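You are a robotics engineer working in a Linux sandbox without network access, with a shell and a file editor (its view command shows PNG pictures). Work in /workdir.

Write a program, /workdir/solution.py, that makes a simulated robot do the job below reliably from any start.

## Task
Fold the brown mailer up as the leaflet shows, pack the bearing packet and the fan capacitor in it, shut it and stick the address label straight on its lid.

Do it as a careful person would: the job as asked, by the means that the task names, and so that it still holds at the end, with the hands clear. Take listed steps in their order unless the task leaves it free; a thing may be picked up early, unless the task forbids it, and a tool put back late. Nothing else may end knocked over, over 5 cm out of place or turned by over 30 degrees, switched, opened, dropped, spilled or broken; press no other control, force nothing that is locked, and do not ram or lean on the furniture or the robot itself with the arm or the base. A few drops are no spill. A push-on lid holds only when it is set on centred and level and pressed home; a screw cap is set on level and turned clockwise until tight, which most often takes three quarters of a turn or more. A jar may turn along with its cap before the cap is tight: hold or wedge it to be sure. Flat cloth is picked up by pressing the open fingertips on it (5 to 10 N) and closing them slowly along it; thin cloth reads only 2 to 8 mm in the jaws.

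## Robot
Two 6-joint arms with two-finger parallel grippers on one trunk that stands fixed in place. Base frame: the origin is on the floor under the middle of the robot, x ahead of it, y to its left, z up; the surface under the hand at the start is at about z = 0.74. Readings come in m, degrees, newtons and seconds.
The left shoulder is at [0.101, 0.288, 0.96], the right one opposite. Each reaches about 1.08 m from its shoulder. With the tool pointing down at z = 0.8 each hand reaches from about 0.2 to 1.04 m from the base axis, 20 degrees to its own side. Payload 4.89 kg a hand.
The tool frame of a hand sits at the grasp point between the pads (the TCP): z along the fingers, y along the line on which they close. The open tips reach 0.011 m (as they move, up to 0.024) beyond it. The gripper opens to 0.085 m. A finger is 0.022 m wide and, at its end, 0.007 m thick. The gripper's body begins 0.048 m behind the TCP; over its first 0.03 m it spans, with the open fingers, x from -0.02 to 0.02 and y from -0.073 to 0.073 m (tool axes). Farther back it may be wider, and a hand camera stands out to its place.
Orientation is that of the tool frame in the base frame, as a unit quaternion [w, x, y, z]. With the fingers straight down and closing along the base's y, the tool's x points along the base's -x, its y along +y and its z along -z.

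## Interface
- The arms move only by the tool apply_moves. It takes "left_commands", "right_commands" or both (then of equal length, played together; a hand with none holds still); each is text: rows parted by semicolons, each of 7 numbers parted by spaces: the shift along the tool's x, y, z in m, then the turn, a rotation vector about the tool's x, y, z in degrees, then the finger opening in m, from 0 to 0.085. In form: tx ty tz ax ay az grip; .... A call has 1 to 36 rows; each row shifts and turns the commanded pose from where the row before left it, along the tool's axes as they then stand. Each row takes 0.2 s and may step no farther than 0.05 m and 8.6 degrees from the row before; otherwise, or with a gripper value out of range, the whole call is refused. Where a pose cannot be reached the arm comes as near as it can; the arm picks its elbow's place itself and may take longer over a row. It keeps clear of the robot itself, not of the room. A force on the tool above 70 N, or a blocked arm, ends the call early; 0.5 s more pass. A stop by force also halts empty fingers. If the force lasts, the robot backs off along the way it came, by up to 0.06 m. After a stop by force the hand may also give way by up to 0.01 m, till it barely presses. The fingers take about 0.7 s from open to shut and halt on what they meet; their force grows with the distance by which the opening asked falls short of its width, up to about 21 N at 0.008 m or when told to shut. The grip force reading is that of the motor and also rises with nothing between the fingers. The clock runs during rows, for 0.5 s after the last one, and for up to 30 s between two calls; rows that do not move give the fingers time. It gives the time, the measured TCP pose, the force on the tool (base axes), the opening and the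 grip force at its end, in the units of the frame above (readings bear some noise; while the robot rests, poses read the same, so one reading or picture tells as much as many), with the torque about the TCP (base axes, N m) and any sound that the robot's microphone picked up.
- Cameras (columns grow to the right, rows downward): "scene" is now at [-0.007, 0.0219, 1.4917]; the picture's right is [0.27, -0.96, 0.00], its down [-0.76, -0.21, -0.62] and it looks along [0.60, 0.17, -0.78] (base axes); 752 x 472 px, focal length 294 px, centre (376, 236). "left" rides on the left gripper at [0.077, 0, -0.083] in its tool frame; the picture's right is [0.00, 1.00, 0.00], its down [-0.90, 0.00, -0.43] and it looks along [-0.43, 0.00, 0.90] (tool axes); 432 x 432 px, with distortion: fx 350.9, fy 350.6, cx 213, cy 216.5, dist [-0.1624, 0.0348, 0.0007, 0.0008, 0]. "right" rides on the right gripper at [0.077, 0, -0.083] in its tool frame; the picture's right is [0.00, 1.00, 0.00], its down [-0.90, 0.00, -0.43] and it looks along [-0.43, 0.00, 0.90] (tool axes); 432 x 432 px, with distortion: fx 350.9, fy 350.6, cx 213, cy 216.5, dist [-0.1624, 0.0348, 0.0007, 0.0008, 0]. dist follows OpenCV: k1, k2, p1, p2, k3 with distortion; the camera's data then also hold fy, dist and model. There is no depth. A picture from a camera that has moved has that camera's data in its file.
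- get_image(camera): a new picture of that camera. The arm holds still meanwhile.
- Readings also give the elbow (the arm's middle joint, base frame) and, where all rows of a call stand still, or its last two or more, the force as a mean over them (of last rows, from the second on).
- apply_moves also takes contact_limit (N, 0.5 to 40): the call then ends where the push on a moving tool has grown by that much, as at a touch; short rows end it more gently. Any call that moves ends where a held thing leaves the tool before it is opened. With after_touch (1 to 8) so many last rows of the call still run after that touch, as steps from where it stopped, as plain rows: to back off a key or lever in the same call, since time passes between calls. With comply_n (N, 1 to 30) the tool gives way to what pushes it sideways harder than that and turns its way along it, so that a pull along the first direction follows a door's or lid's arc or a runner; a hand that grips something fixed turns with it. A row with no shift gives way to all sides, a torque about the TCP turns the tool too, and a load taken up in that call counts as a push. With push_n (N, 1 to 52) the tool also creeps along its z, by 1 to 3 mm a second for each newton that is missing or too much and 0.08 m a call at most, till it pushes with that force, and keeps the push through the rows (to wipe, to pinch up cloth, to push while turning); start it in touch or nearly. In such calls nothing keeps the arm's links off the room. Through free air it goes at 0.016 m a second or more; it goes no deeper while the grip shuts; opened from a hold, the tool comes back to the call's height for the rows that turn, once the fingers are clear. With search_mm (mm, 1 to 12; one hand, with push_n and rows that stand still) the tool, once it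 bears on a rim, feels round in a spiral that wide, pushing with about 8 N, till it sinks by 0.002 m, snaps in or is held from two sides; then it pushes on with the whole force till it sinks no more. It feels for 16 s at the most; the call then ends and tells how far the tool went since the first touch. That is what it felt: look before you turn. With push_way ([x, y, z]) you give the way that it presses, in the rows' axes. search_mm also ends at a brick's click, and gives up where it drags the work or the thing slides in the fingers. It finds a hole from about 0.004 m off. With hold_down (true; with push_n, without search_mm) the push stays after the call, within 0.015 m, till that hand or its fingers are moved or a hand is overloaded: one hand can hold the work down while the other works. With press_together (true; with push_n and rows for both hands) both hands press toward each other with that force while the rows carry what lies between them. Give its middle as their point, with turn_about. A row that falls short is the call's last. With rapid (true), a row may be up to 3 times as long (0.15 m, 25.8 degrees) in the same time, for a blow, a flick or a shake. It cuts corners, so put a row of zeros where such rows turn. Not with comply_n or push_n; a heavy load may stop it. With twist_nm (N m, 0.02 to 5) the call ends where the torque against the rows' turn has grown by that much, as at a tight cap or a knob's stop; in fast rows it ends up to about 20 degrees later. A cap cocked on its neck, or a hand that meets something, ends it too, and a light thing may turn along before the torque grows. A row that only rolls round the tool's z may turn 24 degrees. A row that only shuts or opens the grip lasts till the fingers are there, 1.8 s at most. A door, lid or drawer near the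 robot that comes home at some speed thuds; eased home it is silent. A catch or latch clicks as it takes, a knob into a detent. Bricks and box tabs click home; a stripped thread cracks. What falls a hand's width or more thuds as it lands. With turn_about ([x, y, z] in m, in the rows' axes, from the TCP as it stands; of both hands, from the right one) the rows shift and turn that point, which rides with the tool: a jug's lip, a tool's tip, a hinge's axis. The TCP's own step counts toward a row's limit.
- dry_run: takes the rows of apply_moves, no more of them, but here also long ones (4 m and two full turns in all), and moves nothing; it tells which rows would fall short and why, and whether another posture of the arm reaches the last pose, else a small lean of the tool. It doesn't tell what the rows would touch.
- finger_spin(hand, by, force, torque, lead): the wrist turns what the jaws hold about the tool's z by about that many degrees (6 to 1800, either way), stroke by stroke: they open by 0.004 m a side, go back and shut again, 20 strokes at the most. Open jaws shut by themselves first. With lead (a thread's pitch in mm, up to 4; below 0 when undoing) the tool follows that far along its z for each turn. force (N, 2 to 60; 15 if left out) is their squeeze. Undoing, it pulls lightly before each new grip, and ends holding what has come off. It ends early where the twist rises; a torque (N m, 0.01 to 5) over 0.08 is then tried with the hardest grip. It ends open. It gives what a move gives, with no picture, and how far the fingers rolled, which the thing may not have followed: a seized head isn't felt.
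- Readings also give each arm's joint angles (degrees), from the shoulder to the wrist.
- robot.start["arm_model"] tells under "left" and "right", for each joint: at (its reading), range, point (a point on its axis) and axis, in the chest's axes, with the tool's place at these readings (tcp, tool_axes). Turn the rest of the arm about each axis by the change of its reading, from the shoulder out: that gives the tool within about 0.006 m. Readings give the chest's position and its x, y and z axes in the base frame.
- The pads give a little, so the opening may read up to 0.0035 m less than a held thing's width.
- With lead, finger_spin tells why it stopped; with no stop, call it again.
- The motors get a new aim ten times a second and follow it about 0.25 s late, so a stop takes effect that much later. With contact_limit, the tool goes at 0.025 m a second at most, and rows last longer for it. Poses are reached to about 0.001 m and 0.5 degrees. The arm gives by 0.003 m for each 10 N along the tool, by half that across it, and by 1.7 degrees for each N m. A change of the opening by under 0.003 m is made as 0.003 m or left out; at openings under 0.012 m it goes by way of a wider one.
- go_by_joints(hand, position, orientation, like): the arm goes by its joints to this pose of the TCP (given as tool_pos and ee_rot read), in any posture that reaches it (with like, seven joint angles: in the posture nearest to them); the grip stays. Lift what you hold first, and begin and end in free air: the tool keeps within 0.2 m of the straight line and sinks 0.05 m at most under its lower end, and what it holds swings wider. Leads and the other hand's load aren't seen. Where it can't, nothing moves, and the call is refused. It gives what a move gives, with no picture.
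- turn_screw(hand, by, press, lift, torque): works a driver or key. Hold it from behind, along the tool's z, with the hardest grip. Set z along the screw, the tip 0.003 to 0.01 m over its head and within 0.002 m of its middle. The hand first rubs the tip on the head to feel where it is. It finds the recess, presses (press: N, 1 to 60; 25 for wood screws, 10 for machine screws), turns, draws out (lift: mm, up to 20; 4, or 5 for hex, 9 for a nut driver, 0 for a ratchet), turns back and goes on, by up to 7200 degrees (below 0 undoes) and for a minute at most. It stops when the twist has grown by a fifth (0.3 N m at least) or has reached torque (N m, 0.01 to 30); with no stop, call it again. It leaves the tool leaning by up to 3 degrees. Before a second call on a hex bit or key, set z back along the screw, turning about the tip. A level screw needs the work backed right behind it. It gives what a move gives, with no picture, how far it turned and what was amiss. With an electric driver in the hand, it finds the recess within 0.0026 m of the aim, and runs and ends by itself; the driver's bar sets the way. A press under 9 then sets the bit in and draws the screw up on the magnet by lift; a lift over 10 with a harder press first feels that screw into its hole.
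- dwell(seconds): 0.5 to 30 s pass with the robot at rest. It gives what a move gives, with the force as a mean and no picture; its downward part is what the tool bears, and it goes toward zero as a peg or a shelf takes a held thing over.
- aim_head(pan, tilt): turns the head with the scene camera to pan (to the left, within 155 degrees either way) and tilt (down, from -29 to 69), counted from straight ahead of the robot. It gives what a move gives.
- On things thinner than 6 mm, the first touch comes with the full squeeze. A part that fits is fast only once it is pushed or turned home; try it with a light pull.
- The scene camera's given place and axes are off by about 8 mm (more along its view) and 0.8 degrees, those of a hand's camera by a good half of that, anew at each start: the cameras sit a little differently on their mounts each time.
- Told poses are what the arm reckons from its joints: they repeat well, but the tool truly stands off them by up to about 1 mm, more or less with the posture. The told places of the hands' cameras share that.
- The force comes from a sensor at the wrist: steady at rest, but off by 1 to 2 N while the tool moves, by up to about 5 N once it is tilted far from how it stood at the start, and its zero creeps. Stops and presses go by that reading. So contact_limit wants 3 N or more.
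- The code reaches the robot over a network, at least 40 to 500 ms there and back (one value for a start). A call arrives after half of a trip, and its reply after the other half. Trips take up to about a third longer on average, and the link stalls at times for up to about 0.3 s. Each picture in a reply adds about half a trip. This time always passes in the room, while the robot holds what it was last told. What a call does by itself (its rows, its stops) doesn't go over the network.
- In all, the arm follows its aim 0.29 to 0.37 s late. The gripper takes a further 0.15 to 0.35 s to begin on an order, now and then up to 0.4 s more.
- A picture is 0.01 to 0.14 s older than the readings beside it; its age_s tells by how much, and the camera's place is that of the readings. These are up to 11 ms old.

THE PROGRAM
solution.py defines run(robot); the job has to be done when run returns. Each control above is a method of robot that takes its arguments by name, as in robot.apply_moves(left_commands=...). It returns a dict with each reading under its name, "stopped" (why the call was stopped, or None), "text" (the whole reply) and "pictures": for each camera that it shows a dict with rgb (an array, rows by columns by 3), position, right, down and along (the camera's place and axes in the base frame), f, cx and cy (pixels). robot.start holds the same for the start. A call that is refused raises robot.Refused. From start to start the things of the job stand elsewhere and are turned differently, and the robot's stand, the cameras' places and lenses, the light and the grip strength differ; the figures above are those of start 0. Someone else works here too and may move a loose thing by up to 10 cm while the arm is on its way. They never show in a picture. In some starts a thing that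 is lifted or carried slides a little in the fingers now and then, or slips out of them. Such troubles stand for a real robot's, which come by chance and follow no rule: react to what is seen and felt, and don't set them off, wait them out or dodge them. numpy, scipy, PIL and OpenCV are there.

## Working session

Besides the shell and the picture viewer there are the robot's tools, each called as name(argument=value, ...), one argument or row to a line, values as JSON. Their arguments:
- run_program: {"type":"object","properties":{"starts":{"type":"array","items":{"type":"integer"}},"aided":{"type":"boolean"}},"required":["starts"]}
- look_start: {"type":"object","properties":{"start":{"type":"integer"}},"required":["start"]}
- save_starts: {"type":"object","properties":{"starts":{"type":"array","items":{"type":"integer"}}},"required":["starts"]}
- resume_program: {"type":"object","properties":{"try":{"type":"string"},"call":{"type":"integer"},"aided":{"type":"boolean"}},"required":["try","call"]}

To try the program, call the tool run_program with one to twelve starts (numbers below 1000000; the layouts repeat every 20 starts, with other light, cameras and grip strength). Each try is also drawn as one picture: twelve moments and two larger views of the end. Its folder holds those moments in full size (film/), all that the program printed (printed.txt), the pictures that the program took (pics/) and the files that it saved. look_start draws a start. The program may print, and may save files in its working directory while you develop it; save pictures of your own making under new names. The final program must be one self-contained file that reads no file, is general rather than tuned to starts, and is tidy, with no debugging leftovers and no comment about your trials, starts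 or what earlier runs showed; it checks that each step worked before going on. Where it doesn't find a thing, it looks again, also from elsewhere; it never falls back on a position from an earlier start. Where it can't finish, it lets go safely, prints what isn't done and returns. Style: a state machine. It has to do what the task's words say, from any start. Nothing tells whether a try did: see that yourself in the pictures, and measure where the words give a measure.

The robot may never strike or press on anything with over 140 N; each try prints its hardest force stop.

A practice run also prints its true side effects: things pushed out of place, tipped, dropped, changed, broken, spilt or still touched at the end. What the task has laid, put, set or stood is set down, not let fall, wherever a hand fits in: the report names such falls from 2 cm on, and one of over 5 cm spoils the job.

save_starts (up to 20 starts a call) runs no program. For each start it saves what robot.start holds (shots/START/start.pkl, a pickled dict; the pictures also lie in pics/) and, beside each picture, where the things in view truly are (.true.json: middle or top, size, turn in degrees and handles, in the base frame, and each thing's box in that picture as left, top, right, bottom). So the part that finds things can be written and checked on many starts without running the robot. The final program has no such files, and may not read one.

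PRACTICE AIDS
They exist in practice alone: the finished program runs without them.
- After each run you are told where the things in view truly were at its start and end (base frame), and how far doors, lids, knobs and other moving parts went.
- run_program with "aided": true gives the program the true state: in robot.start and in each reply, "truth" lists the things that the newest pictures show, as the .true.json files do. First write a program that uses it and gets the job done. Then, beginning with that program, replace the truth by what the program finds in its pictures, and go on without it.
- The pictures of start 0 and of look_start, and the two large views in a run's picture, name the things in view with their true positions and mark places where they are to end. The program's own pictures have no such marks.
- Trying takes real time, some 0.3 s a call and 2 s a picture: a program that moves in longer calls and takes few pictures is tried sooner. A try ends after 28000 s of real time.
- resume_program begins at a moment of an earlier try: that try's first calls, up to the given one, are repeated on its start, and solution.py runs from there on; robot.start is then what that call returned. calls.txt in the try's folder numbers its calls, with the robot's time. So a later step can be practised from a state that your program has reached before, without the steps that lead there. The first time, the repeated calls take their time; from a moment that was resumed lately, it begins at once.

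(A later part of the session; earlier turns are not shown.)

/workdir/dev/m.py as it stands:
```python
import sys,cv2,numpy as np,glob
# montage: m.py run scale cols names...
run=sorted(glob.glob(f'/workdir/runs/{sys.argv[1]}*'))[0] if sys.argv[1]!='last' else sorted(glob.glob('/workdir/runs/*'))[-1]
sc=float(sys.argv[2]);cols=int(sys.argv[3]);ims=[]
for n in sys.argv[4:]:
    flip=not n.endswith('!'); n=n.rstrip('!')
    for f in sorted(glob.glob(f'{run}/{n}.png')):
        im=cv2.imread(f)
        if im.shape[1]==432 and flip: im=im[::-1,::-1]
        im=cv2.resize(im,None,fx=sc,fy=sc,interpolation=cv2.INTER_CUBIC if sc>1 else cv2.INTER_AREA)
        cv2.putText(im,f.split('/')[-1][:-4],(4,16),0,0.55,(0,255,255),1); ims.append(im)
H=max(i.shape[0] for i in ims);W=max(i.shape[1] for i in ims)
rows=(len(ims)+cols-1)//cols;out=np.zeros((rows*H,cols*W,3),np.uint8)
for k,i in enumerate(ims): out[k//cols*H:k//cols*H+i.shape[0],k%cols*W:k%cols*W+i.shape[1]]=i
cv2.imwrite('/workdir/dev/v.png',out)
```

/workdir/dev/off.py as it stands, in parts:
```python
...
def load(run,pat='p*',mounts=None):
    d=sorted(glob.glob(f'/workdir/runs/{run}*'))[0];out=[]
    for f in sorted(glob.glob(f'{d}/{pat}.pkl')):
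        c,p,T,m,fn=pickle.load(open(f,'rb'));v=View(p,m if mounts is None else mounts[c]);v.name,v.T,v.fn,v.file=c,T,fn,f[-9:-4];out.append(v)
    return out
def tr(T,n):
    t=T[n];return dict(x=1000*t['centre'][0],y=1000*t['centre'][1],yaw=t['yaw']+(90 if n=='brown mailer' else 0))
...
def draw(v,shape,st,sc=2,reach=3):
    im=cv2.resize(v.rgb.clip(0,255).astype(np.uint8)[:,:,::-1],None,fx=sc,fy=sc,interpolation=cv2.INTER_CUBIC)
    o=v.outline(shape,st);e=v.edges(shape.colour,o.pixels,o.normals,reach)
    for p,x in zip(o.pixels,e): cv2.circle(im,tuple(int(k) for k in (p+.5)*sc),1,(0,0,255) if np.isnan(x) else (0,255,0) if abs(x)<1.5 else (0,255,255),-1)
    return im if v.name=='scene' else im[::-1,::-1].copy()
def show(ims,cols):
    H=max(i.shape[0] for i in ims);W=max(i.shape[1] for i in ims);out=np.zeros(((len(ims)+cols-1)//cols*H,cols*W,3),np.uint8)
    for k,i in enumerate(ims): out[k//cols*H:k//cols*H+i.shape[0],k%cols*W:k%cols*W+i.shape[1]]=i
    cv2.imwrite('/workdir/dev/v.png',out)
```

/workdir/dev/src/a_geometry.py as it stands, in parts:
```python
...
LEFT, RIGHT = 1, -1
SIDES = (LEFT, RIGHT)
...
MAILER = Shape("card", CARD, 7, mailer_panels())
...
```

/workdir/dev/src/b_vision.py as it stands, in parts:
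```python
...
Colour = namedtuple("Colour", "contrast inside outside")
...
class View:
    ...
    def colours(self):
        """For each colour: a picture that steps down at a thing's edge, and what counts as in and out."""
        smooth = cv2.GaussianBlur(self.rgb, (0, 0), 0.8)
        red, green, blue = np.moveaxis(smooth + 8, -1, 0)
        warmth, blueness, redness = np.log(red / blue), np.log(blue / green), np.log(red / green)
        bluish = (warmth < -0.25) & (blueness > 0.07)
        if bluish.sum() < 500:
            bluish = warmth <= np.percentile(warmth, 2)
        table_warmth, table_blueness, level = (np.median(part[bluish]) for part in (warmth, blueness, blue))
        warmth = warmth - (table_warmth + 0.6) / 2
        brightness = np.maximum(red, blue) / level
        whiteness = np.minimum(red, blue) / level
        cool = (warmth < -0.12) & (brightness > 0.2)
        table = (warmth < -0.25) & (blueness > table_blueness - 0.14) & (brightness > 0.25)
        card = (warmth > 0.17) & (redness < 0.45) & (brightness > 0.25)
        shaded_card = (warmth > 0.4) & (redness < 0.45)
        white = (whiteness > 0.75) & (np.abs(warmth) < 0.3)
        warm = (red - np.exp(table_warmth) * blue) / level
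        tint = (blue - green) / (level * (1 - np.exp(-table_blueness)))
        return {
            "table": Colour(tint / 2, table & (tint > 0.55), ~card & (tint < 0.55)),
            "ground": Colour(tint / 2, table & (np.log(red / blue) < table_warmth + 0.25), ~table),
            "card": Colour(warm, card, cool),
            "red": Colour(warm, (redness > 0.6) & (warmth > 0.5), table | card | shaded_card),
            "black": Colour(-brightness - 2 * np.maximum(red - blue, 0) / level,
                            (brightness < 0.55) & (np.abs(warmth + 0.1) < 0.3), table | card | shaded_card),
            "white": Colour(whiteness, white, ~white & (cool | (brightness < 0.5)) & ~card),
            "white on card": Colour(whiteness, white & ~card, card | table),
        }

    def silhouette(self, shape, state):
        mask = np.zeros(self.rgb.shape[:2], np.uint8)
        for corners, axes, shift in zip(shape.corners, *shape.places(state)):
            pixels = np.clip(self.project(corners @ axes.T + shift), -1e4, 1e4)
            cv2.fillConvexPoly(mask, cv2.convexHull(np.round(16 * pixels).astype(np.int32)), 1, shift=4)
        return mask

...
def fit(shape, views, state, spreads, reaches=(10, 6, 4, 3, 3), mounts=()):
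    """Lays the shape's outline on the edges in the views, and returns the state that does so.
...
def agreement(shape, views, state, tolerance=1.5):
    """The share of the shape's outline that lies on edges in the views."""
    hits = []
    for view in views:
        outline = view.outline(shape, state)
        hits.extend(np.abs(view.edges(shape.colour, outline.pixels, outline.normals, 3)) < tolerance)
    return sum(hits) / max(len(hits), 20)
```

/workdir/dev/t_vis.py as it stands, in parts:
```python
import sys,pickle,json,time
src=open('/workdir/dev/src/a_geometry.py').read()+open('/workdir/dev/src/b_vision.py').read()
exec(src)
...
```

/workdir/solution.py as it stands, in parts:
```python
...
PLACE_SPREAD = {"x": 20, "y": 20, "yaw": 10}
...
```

```bash
cd /workdir; dev/l . 054_start0 | sed -n '/STATE shut_lid/,/STATE peel/p' | cut -c1-190 | tail -n +4;  dev/l . 054_start7 | sed -n '/guide_tuck/,/STATE peel/p' | cut -c1-190
```

```text
#301 [674] bend_tuck:1479 l:-73.4,-0.4,205.0 F=2,-1,1 w=40.5
#302 [675] bend_tuck:1479 l:-72.2,-0.2,204.1 F=2,-1,1 w=40.5
#303 [676] bend_tuck:1479 l:-72.3,-0.2,202.9 F=2,-1,1 w=40.5
#304 [677] bend_tuck:1479 l:-71.3,0.1,201.9 F=2,-1,1 w=40.5
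#305 [678] bend_tuck:1479 l:-70.6,-0.5,200.3 F=1,-1,2 w=40.5
#306 [679] bend_tuck:1479 l:-70.4,-0.5,200.2 F=-1,-2,4 w=40.5
#307 [680] bend_tuck:1479 l:-69.8,-0.7,199.6 F=-2,-2,6 w=40.5 | tuck=2
#308 [687] bend_tuck:1485 l:-59.5,-0.1,71.9 F=-3,2,2 w=40.8 | lid=49 tuck=109
#309 [691] bend_tuck:1487
#310 [693] guide_tuck:1496 l:-65.8,-0.1,63.6 F=-1,1,7 w=40.8 | tuck=101
#311 [697] guide_tuck:1497 l:-65.8,-0.1,63.6 F=-2,0,7 w=40.8 r:10.7,-39.5,125.8 F=-1,1,-1 | F=90
#312 [699] guide_tuck:1500 l:-66.1,-0.1,63.5 F=-4,1,8 w=40.8 r:3.2,-40.0,119.0 F=5,2,6
#313 [701] guide_tuck:1500 l:-66.2,-0.2,62.9 F=-5,0,8 w=41.1 r:-4.9,-40.2,108.6 F=1,0,3 | lid=58 tuck=107
#314 [702] guide_tuck:1500 l:-65.6,-0.5,62.5 F=-3,1,10 w=38.8 r:-9.6,-40.0,99.0 F=1,0,3 | lid=65
#315 [704] guide_tuck:1500 l:-65.9,-0.5,62.5 F=-3,1,10 w=38.8 r:-12.9,-39.9,90.2 F=1,-1,5 | lid=72 tuck=105
#316 [705] guide_tuck:1503 l:-76.3,-0.2,68.0 F=-0,1,0 w=41.1 STOP stopped in row 4 (left hand): the held thing left the tool; the comman | tuck=101
#317 [707] guide_tuck:1503 l:-109.9,59.9,140.3 F=-0,0,0 w=41.1
#318 [709] press_lid:1508 r:-15.8,-39.8,77.2 F=-1,2,2 | lid=83 tuck=96
#319 [712] press_lid:1509 r:-16.5,-40.1,72.5 F=-1,2,2 STOP stopped in row 10 (right hand): the force on the tool changed by as mu | lid=86 tuck=93 capacitor@511,116,13,89,2
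#320 [717] press_lid:1511
#321 [720] press_lid:1512 r:-4.3,-39.4,108.0 F=-1,1,-2
#322 [724] view_mailer:879 l:14.4,169.0,313.1 F=-0,1,-1 w=85.0 r:16.2,-169.0,313.4 F=-0,0,-0 w=85.0
   SEEN agree=0.83 depth=146.9 y=140 yaw=-0.3 err -0.7,0.5,0.7 lid=90/86 tuck=90/93 eLF=83/90 eLB=86/90
STATE peel_label call 325
#299 [677] guide_tuck:1496 l:-66.2,-0.1,63.9 F=-3,-0,8 w=40.3 | F=90 tuck=100
#300 [681] guide_tuck:1497 l:-65.8,-0.1,63.8 F=-2,0,8 w=40.3 r:10.0,-40.2,125.0 F=0,-0,-0
#301 [683] guide_tuck:1500 l:-66.3,-0.3,63.5 F=-4,0,8 w=40.3 r:2.5,-40.5,117.4 F=5,0,5 | lid=50 tuck=103
#302 [684] guide_tuck:1500 l:-66.1,-0.5,63.1 F=-2,2,11 w=40.9 r:-3.4,-40.8,109.0 F=4,-2,6 | B=91 lid=58 tuck=106
#303 [686] guide_tuck:1500 l:-66.0,-0.4,63.0 F=-3,1,11 w=40.9 r:-8.8,-40.4,98.4 F=3,-2,4 | lid=66
#304 [687] guide_tuck:1500 l:-65.9,-0.4,63.0 F=-3,1,11 w=40.9 r:-12.3,-40.4,89.5 F=4,1,5 | lid=73 tuck=104
#305 [689] guide_tuck:1503 l:-110.5,60.4,140.2 F=0,-1,1 w=40.3 | lid=75 tuck=101
#306 [691] press_lid:1508 r:-16.0,-40.8,74.6 F=2,-1,3 | Ri=97 Rt=82 lid=85 tuck=94
#307 [695] press_lid:1509 r:-17.0,-40.4,67.1 F=0,0,3 STOP stopped in row 13 (right hand): the force on the tool changed by as mu | wL=89 lid=91 tuck=89
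#308 [700] press_lid:1511 | Lt=83
#309 [703] press_lid:1512 r:-4.5,-39.5,107.9 F=0,0,-1
#310 [707] view_mailer:879 l:14.7,168.9,314.0 F=-0,-1,1 w=85.0 r:16.1,-170.1,313.4 F=-0,0,-0 w=85.0
   SEEN agree=0.85 depth=86.6 y=84 yaw=0.5 err -0.8,-2.0,0.5 eLF=81/90 eLB=85/90 wL=85/89 eRF=87/90
STATE peel_label call 313
```

```bash
cd /workdir; for r in 054_start2 054_start7; do dev/l 'move_box:128[78]|fold_wings|capacitor@|packet@' $r | sed -n '/move_box:1287/,$p' | tail -n 14 | cut -c1-200; done; grep -A40 -E '^#291 ' runs/054_start0/texts.txt | grep -iE 'torque|force' | head -8
```

```text
#277 [625] set_down:1397 l:-26.3,-21.5,11.2 F=1,-1,0 w=55.9 STOP stopped in row 31 (left hand): the force on the tool changed by as muc | capacitor@417,-7,13,-90,0
#307 [683] move_box:1287 l:104.4,176.8,36.0 F=0,-0,-1 w=9.6 r:104.7,-13.7,35.7 F=0,-1,-1 w=9.6 | mailer@547,96,3,-90,0 packet@577,117,13,90,0 capacitor@526,74,14,-90,0
#308 [686] move_box:1288 l:104.3,176.8,37.2 F=1,-1,0 w=34.3 r:104.6,-13.7,36.9 F=0,-1,0 w=34.3 | mailer@547,96,1,-90,0 capacitor@526,74,12,-90,0
STATE fold_wings call 313
#314 [695] fold_wings:1431 l:56.6,115.9,214.3 F=1,-1,0 w=30.0 r:60.4,-116.8,214.1 F=-0,-1,0 w=30.0
#315 [697] fold_wings:1432 l:56.6,117.0,145.1 F=1,-0,0 w=30.0 r:61.5,-116.8,145.1 F=0,-0,1 w=30.0
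#316 [700] fold_wings:1433 l:56.5,116.7,144.5 F=-1,-1,0 w=2.9 r:61.6,-117.0,144.1 F=0,-0,1 w=2.9 | wL=10 wR=3
#317 [704] fold_wings:1436 l:33.2,84.8,144.6 F=1,-3,-0 w=3.1 r:32.7,-84.5,143.8 F=-0,1,-0 w=3.1 | wL=94 wR=96 mailer@549,94,1,-89,0 capacitor@528,72,12,-90,0
#318 [708] fold_wings:1438 l:-20.4,87.4,85.0 F=2,0,2 w=3.1 r:-21.1,-85.8,82.7 F=-3,2,-1 w=3.1 | wL=90 wR=91 Ri=96 mailer@551,95,2,-90,1 packet@579,117,13,90,1 capacitor@525,74,13,-90,1
#319 [715] fold_wings:1440
#320 [718] fold_wings:1441 l:-87.3,86.6,127.4 F=0,0,-2 w=13.9 r:-88.2,-86.3,126.3 F=-3,1,-2 w=13.9 | wL=87 wR=87
#321 [720] fold_wings:1442 l:-80.2,169.5,200.8 F=0,1,-1 r:-79.7,-169.9,199.9 F=-2,0,-2
#334 [748] bend_tuck:1485 l:-59.8,-0.1,71.5 F=-2,0,1 w=40.3 | tuck=107 lid=50 mailer@553,94,1,-90,0 packet@581,116,12,90,0 capacitor@528,73,12,-90,0
END done {'survey': 1, 'bring_to_edge': 4, 'inspect': 5, 'fold_back_wall': 1, 'fold_front_wall': 1, 'fold_ears': 2, 'fold_side_wall': 2, 'move_box': 2, 'pack': 4, 'fold_wings': 1, 'shut_lid': 1, 'peel
#254 [578] set_down:1397 l:-26.0,-22.2,10.9 F=-0,0,1 w=56.0 STOP stopped in row 31 (left hand): the force on the tool changed by as muc | capacitor@609,-13,12,90,0
#270 [608] move_box:1287 l:-6.7,172.8,35.6 F=-0,-5,-0 w=9.5 r:-6.5,-17.1,36.0 F=-1,4,-1 w=9.5 | mailer@636,88,2,-90,0 packet@665,109,13,-90,0 capacitor@608,65,13,90,0
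#271 [611] move_box:1288 l:-6.8,172.8,36.3 F=-0,0,1 w=34.3 r:-6.5,-16.9,36.9 F=0,-0,0 w=34.3
STATE fold_wings call 276
#277 [619] fold_wings:1431 l:55.5,117.1,214.7 F=0,-0,1 w=30.1 r:58.9,-117.0,214.2 F=-0,-0,0 w=30.4
#278 [621] fold_wings:1432 l:56.7,116.8,144.5 F=-1,-1,1 w=30.1 r:61.0,-116.6,144.8 F=-0,0,0 w=30.4
#279 [625] fold_wings:1433 l:56.7,116.8,143.9 F=-1,-1,2 w=2.8 r:60.8,-116.9,144.8 F=-0,1,0 w=2.8 | wR=3 wL=10
#280 [629] fold_wings:1436 l:32.2,83.9,144.5 F=0,1,2 w=2.8 r:31.8,-84.3,144.9 F=-1,-1,-1 w=2.8 | wR=96 wL=94 mailer@638,86,2,-89,0 packet@667,107,13,-89,0 capacitor@609,63,13,91,0
#281 [633] fold_wings:1438 l:-20.9,86.0,84.6 F=-0,3,4 w=2.8 r:-20.4,-85.8,84.1 F=-1,-3,1 w=2.8 | wR=92 wL=91 capacitor@607,64,13,90,0
#282 [640] fold_wings:1440 l:-21.0,86.0,84.2 F=-1,2,5 w=2.8
#283 [643] fold_wings:1441 l:-87.7,85.0,126.4 F=-1,0,1 w=14.0 r:-88.2,-85.9,127.4 F=-1,0,0 w=14.0 | wR=88 wL=87
#284 [645] fold_wings:1442 l:-79.9,170.0,200.8 F=-0,-0,1 r:-79.8,-169.9,200.6 F=-0,0,0
#297 [671] bend_tuck:1485 l:-59.2,0.1,71.7 F=-3,-0,2 w=40.3 | B=90 lid=48 tuck=107 mailer@640,86,1,-90,0 packet@669,107,12,-90,0 capacitor@609,63,12,90,0
END done {'survey': 1, 'bring_to_edge': 2, 'inspect': 4, 'fold_back_wall': 1, 'fold_front_wall': 2, 'fold_ears': 2, 'fold_side_wall': 2, 'move_box': 2, 'pack': 3, 'fold_wings': 1, 'shut_lid': 1, 'peel
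left_contact_force: [-1.1, 4.7, 0.3]
left_torque: [-0.25, -0.63, -0.55]
left_gripper_force: 16.5
right_contact_force: [1.7, -2.0, 0.8]
right_torque: [0.08, 0.17, 0.2]
right_gripper_force: 16.1
left_contact_force: [-0.7, 3.3, 2.0]
left_mean force: [-0.58, 3.65, 1.94]
```

```bash
cd /workdir; ls runs/054_start0/*.png | grep -E 'p0(26[89]|28[3-6]|29[5-8]|32[2-5])'; python3 dev/m.py 054_start0 1.2 3 p0269 p0285 p0286 p0324 p0325
```

```text
runs/054_start0/p0269.png
runs/054_start0/p0284.png
runs/054_start0/p0285.png
runs/054_start0/p0286.png
runs/054_start0/p0296.png
runs/054_start0/p0297.png
runs/054_start0/p0298.png
runs/054_start0/p0323.png
runs/054_start0/p0324.png
runs/054_start0/p0325.png
```

View /workdir/dev/v.png

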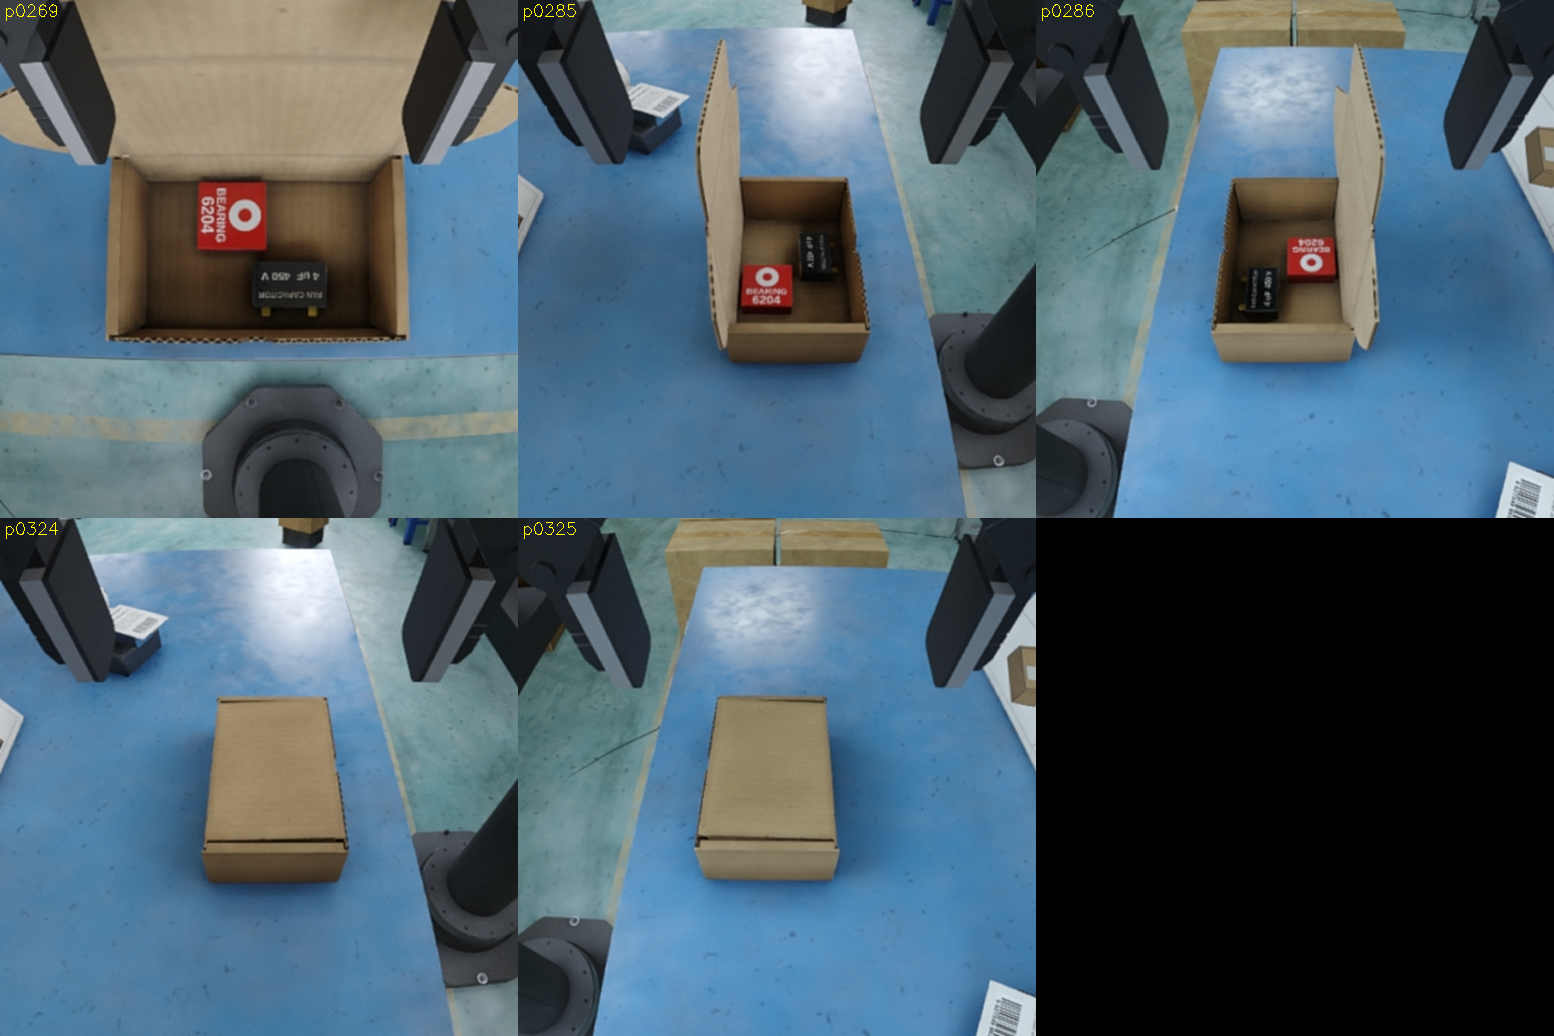

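```bash
cd /workdir; for r in 054_start0 054_start7 054_start2; do dev/l . $r | sed -n '/STATE fold_front/,/STATE fold_ears/p' | grep -v -E 'view_mailer|hold:' | cut -c1-170; done
```

```text
STATE fold_front_wall call 61
#62 [134] fold_front_wall:1154 l:-20.9,89.8,170.4 F=-1,3,-1 r:-147.0,-80.6,170.8 F=0,-0,1
#63 [136] fold_front_wall:1155 r:-139.4,-39.6,-18.7 F=-1,-0,0
#67 [144] fold_front_wall:1157 l:15.1,59.7,4.2 F=-4,2,32 r:-129.9,-40.4,-23.2 F=-8,-1,0
#68 [147] fold_front_wall:1158 l:15.2,59.7,4.2 F=-3,3,36 r:-117.0,-40.2,18.8 F=-4,-2,-2 | F=39
#69 [152] fold_front_wall:1159 l:15.3,59.7,4.2 F=-3,3,36 r:-40.2,-40.0,34.2 F=-2,-0,4 | F=132
#70 [154] fold_front_wall:1160 l:15.3,59.7,4.2 F=-2,3,35 r:-32.1,-40.0,25.1 F=-8,-2,14 | eLF=-26 eRF=-26 F=147
#71 [163] fold_front_wall:1161 l:15.5,59.7,4.2 F=-2,3,35 r:-30.7,-40.1,23.4 F=-4,-1,11 | eLF=-36 eRF=-36 F=149
#72 [168] fold_front_wall:1162 l:15.6,59.9,4.3 F=-2,4,35 r:-100.4,-40.1,98.8 F=-1,-1,-1 | eLF=-18 eRF=-18 F=88
#73 [169] fold_front_wall:1163 l:14.5,59.0,91.6 F=-1,3,-2
   SEEN agree=0.63 depth=22.1 y=82 yaw=0.1 err 0.5,1.2,0.1 F=64/88 eLF=-12/-18 eRF=-15/-18
STATE fold_front_wall call 77
#78 [179] fold_front_wall:1154 l:-20.7,90.1,169.7 F=-0,3,-2 r:-145.8,-80.5,170.1 F=-0,-1,1
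#79 [181] fold_front_wall:1155 r:-140.0,-39.9,-19.6 F=-0,-1,0
#83 [188] fold_front_wall:1157 l:16.1,60.2,4.3 F=-5,2,36 r:-127.7,-40.3,-23.0 F=-1,-0,0
#84 [191] fold_front_wall:1158 l:16.2,60.2,4.3 F=-6,2,36 r:-115.8,-40.3,20.4 F=-1,-1,0
#85 [196] fold_front_wall:1159 l:16.2,60.2,4.3 F=-5,2,36 r:-40.6,-40.1,34.1 F=-2,-2,2 | F=134
#86 [198] fold_front_wall:1160 l:16.3,60.2,4.4 F=-4,2,36 r:-32.9,-39.9,23.5 F=-8,-3,10 | eLF=-35 eRF=-35 F=149
#87 [207] fold_front_wall:1161 l:16.4,60.4,4.4 F=-4,3,36 r:-32.1,-40.0,23.1 F=-6,-3,8 | eLF=-40 eRF=-40
#88 [212] fold_front_wall:1162 l:16.5,60.4,4.4 F=-4,3,36 r:-99.3,-39.8,99.1 F=-1,-1,0 | eLF=-21 eRF=-21 F=90
#89 [214] fold_front_wall:1163 l:15.2,59.3,91.6 F=-1,2,-2
   SEEN agree=0.63 depth=23.1 y=82 yaw=0.1 err 0.4,0.4,0.1 eLF=-18/-21
STATE fold_ears call 93
STATE fold_front_wall call 76
#77 [157] fold_front_wall:1154 l:-20.5,89.4,171.2 F=0,-1,1 r:-146.4,-81.3,169.6 F=-1,0,0
#78 [158] fold_front_wall:1155 r:-140.2,-39.4,-19.8 F=-1,-0,0
#82 [165] fold_front_wall:1157 l:15.1,59.5,4.6 F=-5,1,34 r:-129.2,-39.1,-22.9 F=-6,-0,0
#83 [169] fold_front_wall:1158 l:15.4,59.3,4.7 F=-4,1,34 r:-117.3,-40.0,19.0 F=-4,-0,-3 | F=38
#84 [173] fold_front_wall:1159 l:15.6,59.3,4.7 F=-4,0,34 r:-40.4,-39.8,33.9 F=-2,-0,4 | F=132
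#85 [176] fold_front_wall:1160 l:15.6,59.4,4.7 F=-3,0,33 r:-32.4,-39.8,25.1 F=-10,-3,14 | eRF=-27 F=147 eLF=-27
#86 [185] fold_front_wall:1161 l:16.1,59.6,4.7 F=-2,0,33 r:-31.0,-39.5,23.9 F=-6,-3,10 | eRF=-36 F=149 eLF=-36
#87 [190] fold_front_wall:1162 l:16.1,59.6,4.7 F=-2,1,33 r:-100.2,-40.6,99.1 F=-1,0,-0 | eRF=-18 F=88 eLF=-18
#88 [191] fold_front_wall:1163 l:15.1,58.6,90.2 F=1,-1,1
   SEEN agree=0.71 depth=21.1 y=8 yaw=0.1 err 0.8,-0.8,0.1 F=57/88 eLF=-12/-18 eRF=-12/-18 eRB=-10/-14
STATE fold_front_wall call 92
#93 [201] fold_front_wall:1154 l:-19.8,89.6,170.5 F=1,-1,1 r:-146.9,-79.6,170.8 F=-1,0,1
#94 [202] fold_front_wall:1155 r:-140.4,-39.7,-19.0 F=-1,0,0
#98 [209] fold_front_wall:1157 l:14.0,59.5,4.6 F=-6,0,34 r:-127.9,-39.6,-22.9 F=-1,0,-0
#99 [213] fold_front_wall:1158 l:14.1,59.5,4.7 F=-5,1,34 r:-115.9,-40.0,19.8 F=-1,0,-0
#100 [217] fold_front_wall:1159 l:14.3,59.5,4.7 F=-5,1,34 r:-40.3,-40.0,32.8 F=-2,-0,2 | F=135
#101 [220] fold_front_wall:1160 l:14.4,59.5,4.7 F=-4,0,34 r:-32.8,-39.8,23.2 F=-9,1,11 | eRF=-38 F=150 eLF=-38
#102 [229] fold_front_wall:1161 l:14.9,59.9,4.5 F=-4,0,34 r:-31.6,-39.8,22.0 F=-5,-1,8 | eRF=-48 F=152 eLF=-48
#103 [234] fold_front_wall:1162 l:15.0,59.9,4.5 F=-4,0,34 r:-98.3,-40.1,97.6 F=-1,0,-0 | eRF=-25 F=91 eLF=-25
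#104 [236] fold_front_wall:1163 l:14.2,59.1,90.5 F=1,-1,0
   SEEN agree=0.67 depth=21.7 y=8 yaw=0.2 err 0.4,-0.1,0.2 eLF=-28/-25 eRB=-10/-14
STATE fold_ears call 108
STATE fold_front_wall call 112
#113 [233] fold_front_wall:1154 l:-20.1,90.3,170.4 F=0,1,-1 r:-146.6,-80.4,170.8 F=-1,1,-0
#114 [235] fold_front_wall:1155 r:-139.4,-39.9,-19.3 F=-1,0,-0
#118 [242] fold_front_wall:1157 l:15.0,59.5,4.5 F=-3,3,36 r:-130.4,-40.1,-23.7 F=-9,2,-0
#119 [245] fold_front_wall:1158 l:15.3,59.4,4.5 F=-3,2,36 r:-117.3,-39.8,18.7 F=-4,0,-3 | F=39
#120 [250] fold_front_wall:1159 l:15.4,59.4,4.5 F=-3,3,36 r:-40.4,-39.6,33.7 F=-4,-0,2 | F=133
#121 [253] fold_front_wall:1160 l:15.4,59.4,4.6 F=-2,3,35 r:-32.1,-39.6,24.1 F=-9,-2,14 | eRF=-29 F=148 eLF=-29
#122 [262] fold_front_wall:1161 l:15.8,59.3,4.6 F=-2,3,36 r:-30.8,-39.8,22.2 F=-4,-2,9 | eRF=-44 F=151 eLF=-44
#123 [267] fold_front_wall:1162 l:15.9,59.3,4.5 F=-2,2,36 r:-99.5,-39.7,98.8 F=-1,-0,-1 | eRF=-22 F=89 eLF=-22
#124 [269] fold_front_wall:1163 l:14.8,58.6,91.2 F=-0,1,-1
   SEEN agree=0.63 depth=21.2 y=16 yaw=0.1 err 0.5,0.1,0.1 eLF=-19/-22
STATE fold_ears call 128
```

```bash
cd /workdir; cat dev/off.py
```

```text
import glob,pickle,sys,time
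import os
if os.path.exists("/workdir/dev/v.png"): os.remove("/workdir/dev/v.png")
exec(''.join(open(f).read() for f in sorted(glob.glob('/workdir/dev/src/*.py'))))
np.set_printoptions(precision=1,suppress=True,linewidth=170)
def load(run,pat='p*',mounts=None):
    d=sorted(glob.glob(f'/workdir/runs/{run}*'))[0];out=[]
    for f in sorted(glob.glob(f'{d}/{pat}.pkl')):
        c,p,T,m,fn=pickle.load(open(f,'rb'));v=View(p,m if mounts is None else mounts[c]);v.name,v.T,v.fn,v.file=c,T,fn,f[-9:-4];out.append(v)
    return out
def tr(T,n):
    t=T[n];return dict(x=1000*t['centre'][0],y=1000*t['centre'][1],yaw=t['yaw']+(90 if n=='brown mailer' else 0))
def calib(views,mounts):
    st=search(MAILER,views[:1],{"x":650,"y":0,"yaw":0},grid(300,450,25),np.arange(0,360,10),18)
    st=search(MAILER,views[:1],st,grid(24,24,6),np.arange(-9,10,3),7)
    return fit(MAILER,views,st,PLACE_SPREAD,(30,20,12,8,5,4,3,3),[(m,SCENE_CAMERA_ERROR if c=='scene' else HAND_CAMERA_ERROR) for c,m in mounts.items()])
def fresh(): return {c:np.zeros(7) for c in('scene','left','right')}
def ortho(v,fr,ur,vr,z,res):
    U,V=np.meshgrid(np.arange(ur[1],ur[0],-res),np.arange(vr[1],vr[0],-res),indexing='ij')
    m=v.project(fr.point(np.stack([U,V,0*U+z],-1))).astype(np.float32)
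    return cv2.remap(v.rgb,m[...,0],m[...,1],cv2.INTER_CUBIC).clip(0,255).astype(np.uint8)[:,:,::-1].copy()
def draw(v,shape,st,sc=2,reach=3):
    im=cv2.resize(v.rgb.clip(0,255).astype(np.uint8)[:,:,::-1],None,fx=sc,fy=sc,interpolation=cv2.INTER_CUBIC)
    o=v.outline(shape,st);e=v.edges(shape.colour,o.pixels,o.normals,reach)
    for p,x in zip(o.pixels,e): cv2.circle(im,tuple(int(k) for k in (p+.5)*sc),1,(0,0,255) if np.isnan(x) else (0,255,0) if abs(x)<1.5 else (0,255,255),-1)
    return im if v.name=='scene' else im[::-1,::-1].copy()
def show(ims,cols):
    H=max(i.shape[0] for i in ims);W=max(i.shape[1] for i in ims);out=np.zeros(((len(ims)+cols-1)//cols*H,cols*W,3),np.uint8)
    for k,i in enumerate(ims): out[k//cols*H:k//cols*H+i.shape[0],k%cols*W:k%cols*W+i.shape[1]]=i
    cv2.imwrite('/workdir/dev/v.png',out)
```

```bash
cd /workdir; cat >> dev/off.py <<'EOF'
_SH={'front wall':'front','back wall':'back','lid':'lid','tuck flap':'tuck'}
for _s,_n in((1,'left'),(-1,'right')): _SH.update({_n+' outer wall':('outer',_s),_n+' wall top':('top',_s),_n+' inner wall':('inner',_s),_n+' front ear':('front ear',_s),_n+' back ear':('back ear',_s),_n+' lid wing':('wing',_s)})
def truestate(T):
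    return {**tr(T,'brown mailer'),**{_SH[k[13:]]:t['now'] for k,t in T.items() if k[13:] in _SH and 'now' in t}}
EOF
cat > dev/t1.py <<'EOF'
exec(open('/workdir/dev/off.py').read())
vs=load('054_start7','p00[89]*')[-3:]
vs=[v for v in load('054_start7','p009[012]')]
st=truestate(vs[-1].T);print(st)
ims=[]
for F in (88,57):
    s={**st,'front':F}
    print(F,[round(agreement(MAILER,[v],s),2) for v in vs])
    ims+=[draw(v,MAILER,s,2)[150:850,150:850] if v.name!='scene' else draw(v,MAILER,s,3)[300:1000,800:1500] for v in vs]
show(ims,3)
EOF
python3 dev/t1.py
```

```text
{'x': 573.0, 'y': 9.0, 'yaw': 0.0, ('inner', -1): -0.0, ('top', -1): 1.2, ('outer', -1): 0.0, ('front ear', -1): -17.8, ('back ear', -1): -13.7, ('inner', 1): 0.0, 'front': 88.3, ('top', 1): 0.1, ('outer', 1): 0.0, 'back': 87.7, ('wing', -1): 0.0, ('back ear', 1): -13.7, ('wing', 1): 7.6, ('front ear', 1): -17.8, 'lid': 1.4, 'tuck': 0.0}
88 [np.float64(0.97), np.float64(0.58), np.float64(0.42)]
57 [np.float64(0.88), np.float64(0.61), np.float64(0.44)]
```

View /workdir/dev/v.png

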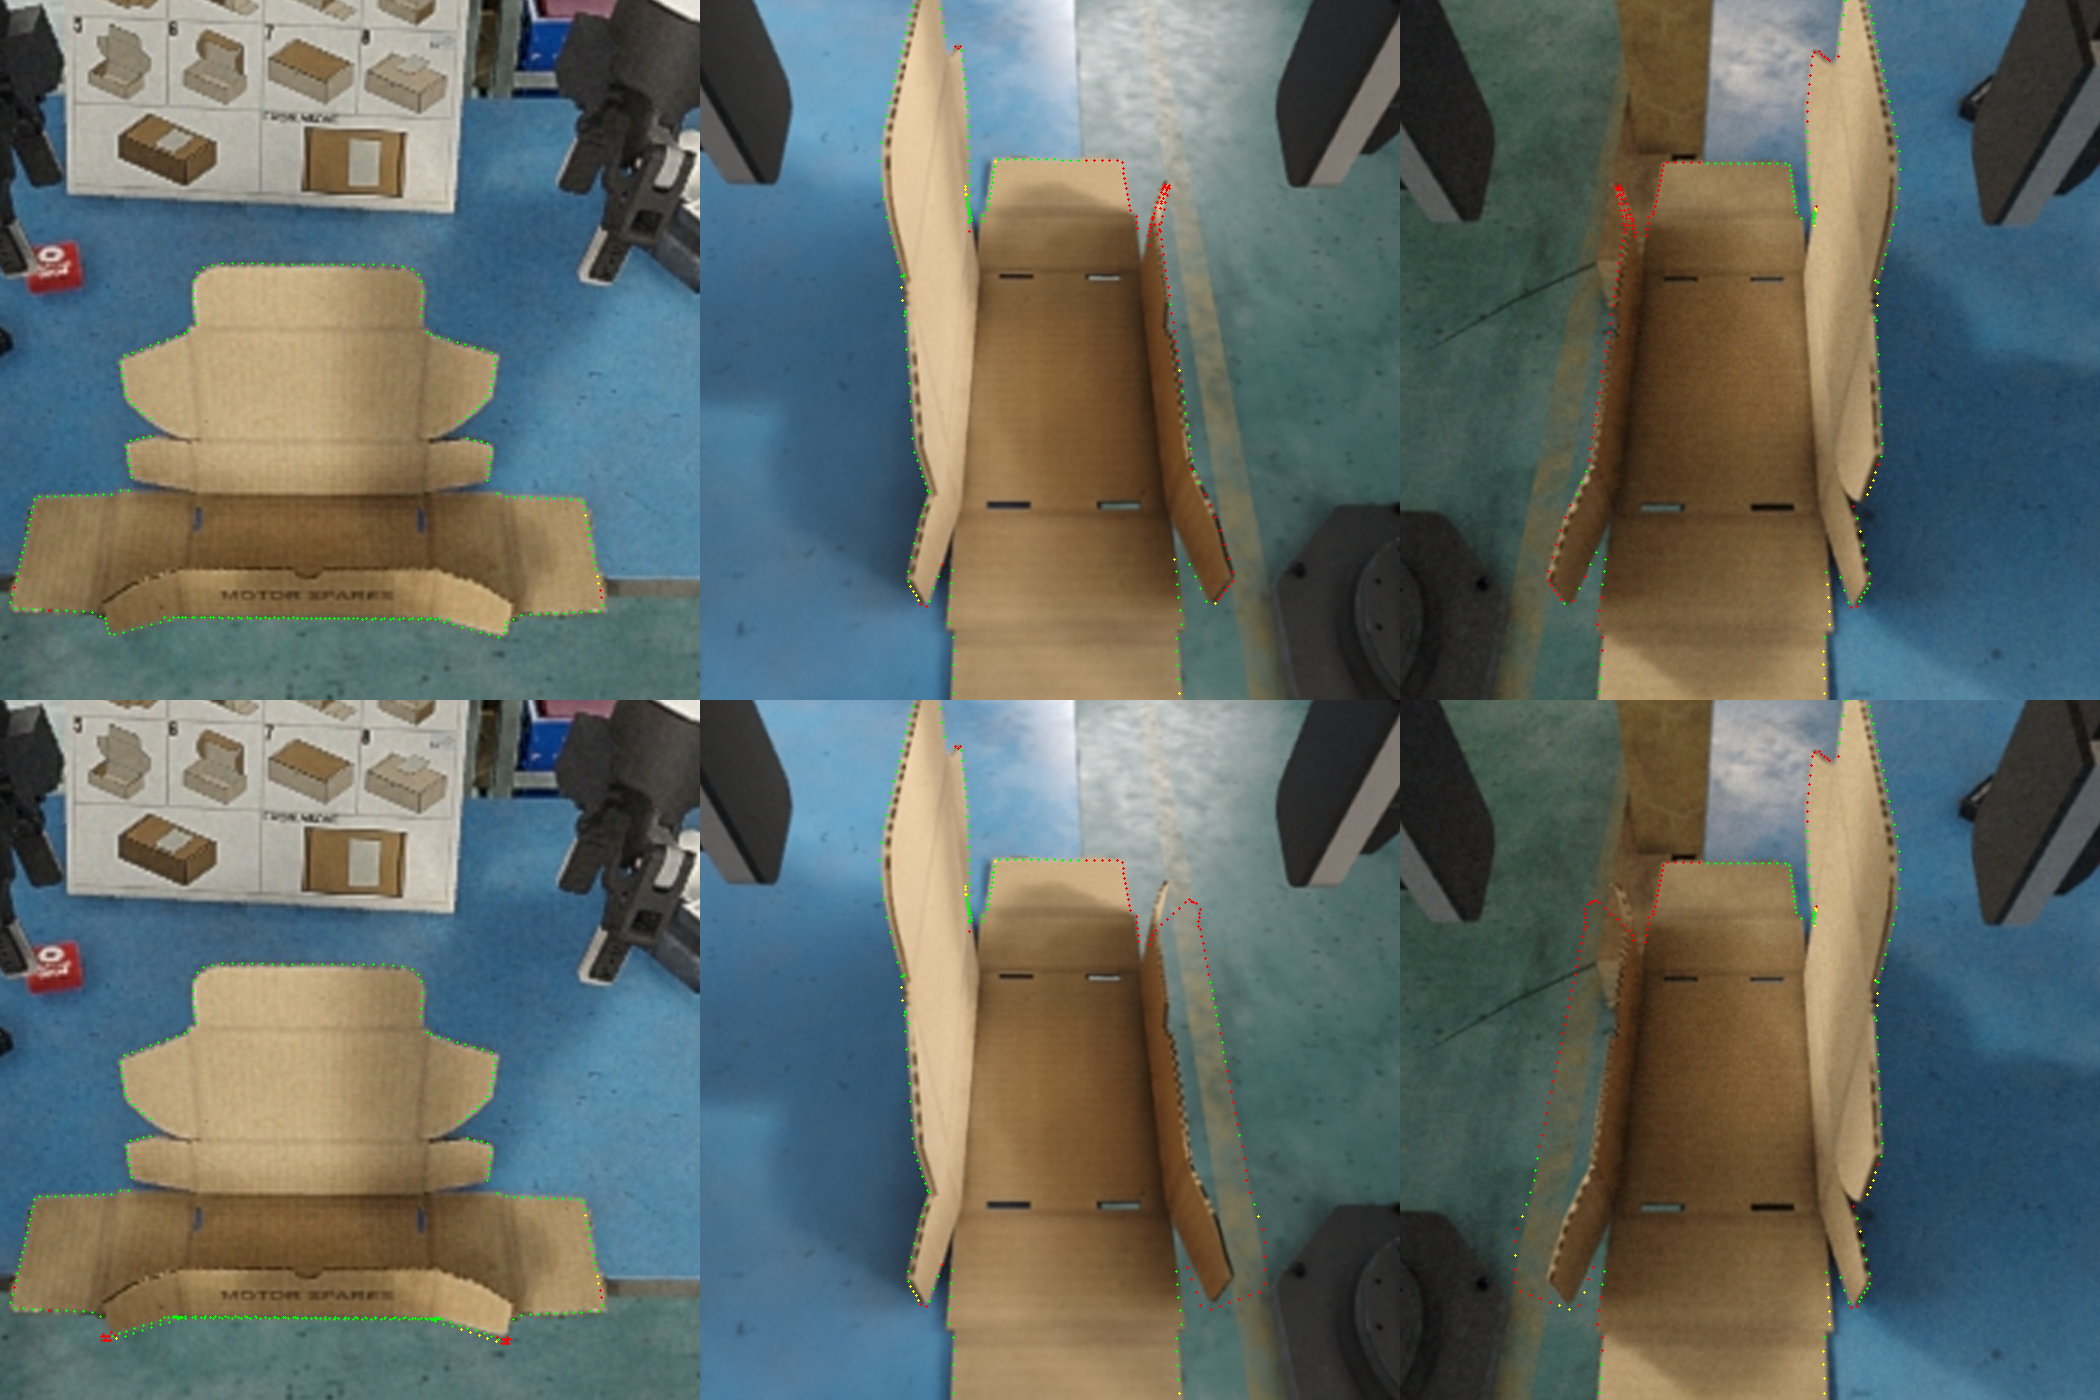

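```bash
cd /workdir; python3 - <<'EOF'
p='dev/src/b_vision.py';s=open(p).read()
s=s.replace('''        cool = (warmth < -0.12) & (brightness > 0.2)
''','''        cool = (warmth < -0.12) & (brightness > 0.2)
        greenish = (redness < -0.05) & (brightness > 0.2)
''').replace('"card": Colour(warm, card, cool),','"card": Colour(warm, card & ~greenish, cool | greenish),')
s+='''

def coverage(shape, views, state):
    """How many more pixels within the shape's outline have its colour than have not."""
    return sum(np.sum(2 * view.colours[shape.colour].inside[view.silhouette(shape, state) > 0] - 1) for view in views)
'''
open(p,'w').write(s)
EOF
cat > dev/t1.py <<'EOF'
exec(open('/workdir/dev/off.py').read())
import re
A={'fold_back_wall':lambda k:{"back": 88, ("wing", LEFT): 8, **{("back ear", side): -16 for side in SIDES}},
'fold_front_wall':lambda k:{"front": 88, **{("front ear", side): -18 for side in SIDES}},
'fold_ears':lambda k:{("front ear", k): 83, ("back ear", k): 83},
'fold_side_wall':lambda k:{("outer", k): 90, ("top", k): 83, ("inner", k): 97},
'fold_wings':lambda k:{"lid": 37, ("wing", LEFT): 87, ("wing", RIGHT): 87},
'shut_lid':lambda k:{"lid": 90, "tuck": 90}}
for run in sys.argv[1:]:
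    d=glob.glob(f'/workdir/runs/{run}*')[0];S=sorted(glob.glob(d+'/state_*.pk'));cnt=Counter()
    for f,g in zip(S,S[1:]):
        name=f.split('/')[-1][11:-3];n=int(g.split('/')[-1][6:10])
        if name not in A: continue
        cnt[name]+=1
        if cnt[name]>1 and name=='fold_front_wall': continue
        m=pickle.load(open(f,'rb'))[0]['mailer'];ang=A[name](1 if cnt[name]==1 else -1)
        vs=sum((load(run,f'p{k:04d}') for k in(n-2,n-1,n)),[]);T=truestate(vs[-1].T)
        spreads = {**PLACE_SPREAD, **dict.fromkeys(ang, 10)}
        sts=[fit(MAILER, vs, {**m, **{h: m.get(h,0) + sh * (a - m.get(h,0)) for h, a in ang.items()}}, spreads, (14, 10, 6, 4, 3)) for sh in (1,.75,.5,0)]
        c=np.array([coverage(MAILER,vs,s) for s in sts]);k=list(ang)[0]
        print(run,name[:10],f'{T.get(k,0):.0f}',[round(s[k]) for s in sts],[int(100*agreement(MAILER,vs,s)) for s in sts],(100*(c/c[0]-1))[1:], 'fill %.2f'%(c[0]/sum(v.silhouette(MAILER,sts[0]).sum() for v in vs)))
EOF
python3 dev/t1.py 054_start0 054_start2 054_start7
```

```text
054_start0 fold_back_ 90 [91, 91, 47, -5] [75, 75, 43, 44] [ -0.  -71.1 -51.4] fill 0.91
054_start0 fold_front 88 [87, 65, 65, 0] [65, 67, 68, 58] [ -7.1  -7.  -15.8] fill 0.89
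054_start0 fold_ears 82 [83, 58, 34, -22] [45, 44, 44, 37] [-0.  -0.1 -2.8] fill 0.88
054_start0 fold_ears 84 [84, 57, 34, -20] [55, 54, 54, 47] [-0.1 -0.2 -3.2] fill 0.91
054_start0 fold_side_ 90 [90, 90, 45, 0] [52, 53, 30, 33] [  0.   -8.3 -30.8] fill 0.69
054_start0 fold_side_ 90 [92, 92, 45, 3] [67, 68, 49, 52] [  0.2 -11.8 -40. ] fill 0.79
054_start0 fold_wings 40 [44, 44, 44, 9] [69, 68, 64, 44] [ -0.1  -0.2 -44.3] fill 0.79
054_start0 shut_lid 86 [89, 87, 73, 40] [85, 88, 74, 72] [ -0.3 -26.7 -38.7] fill 0.88
054_start2 fold_back_ 89 [90, 90, 44, -9] [78, 79, 40, 42] [ -0.  -62.  -42.4] fill 0.96
054_start2 fold_front 89 [88, 68, 51, -16] [70, 66, 64, 63] [-3.9 -6.3 -9.8] fill 0.95
054_start2 fold_ears 83 [83, 58, 30, -18] [43, 42, 42, 35] [-0.  -0.1 -2.5] fill 0.93
054_start2 fold_ears 82 [83, 57, 30, -8] [64, 62, 61, 57] [-0.1 -0.3 -2.3] fill 0.96
054_start2 fold_side_ 90 [89, 89, 45, 0] [50, 51, 26, 27] [ -0.   -9.3 -29.7] fill 0.70
054_start2 fold_side_ 90 [92, 74, 46, 0] [71, 58, 52, 55] [ -1.9 -10.7 -37.1] fill 0.85
054_start2 fold_wings 40 [42, 42, 42, 13] [69, 68, 62, 45] [ -0.2  -0.4 -42.7] fill 0.79
054_start2 shut_lid 91 [83, 83, 81, 39] [81, 82, 71, 73] [ -0.  -17.3 -33.8] fill 0.92
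054_start7 fold_back_ 88 [89, 99, 42, 13] [81, 43, 45, 49] [-16.6 -60.4 -53.9] fill 0.97
054_start7 fold_front 88 [88, 58, 57, -22] [73, 76, 76, 68] [-1.3 -1.3 -4.6] fill 0.96
054_start7 fold_ears 82 [83, 55, 24, -32] [47, 47, 46, 41] [-0.1 -0.2 -2.2] fill 0.93
054_start7 fold_ears 84 [84, 57, 32, -21] [71, 68, 68, 58] [-0.1 -0.3 -2.6] fill 0.97
054_start7 fold_side_ 90 [89, 89, 45, 0] [53, 53, 33, 36] [ -0.   -9.1 -30.9] fill 0.67
054_start7 fold_side_ 90 [92, 91, 45, 0] [65, 66, 50, 52] [  0.6 -11.3 -36.2] fill 0.83
054_start7 fold_wings 40 [43, 43, 43, 14] [62, 60, 56, 41] [ -0.2  -0.5 -41.9] fill 0.82
054_start7 shut_lid 91 [85, 85, 77, 53] [82, 82, 76, 73] [  0.   -8.2 -11.7] fill 0.92
```

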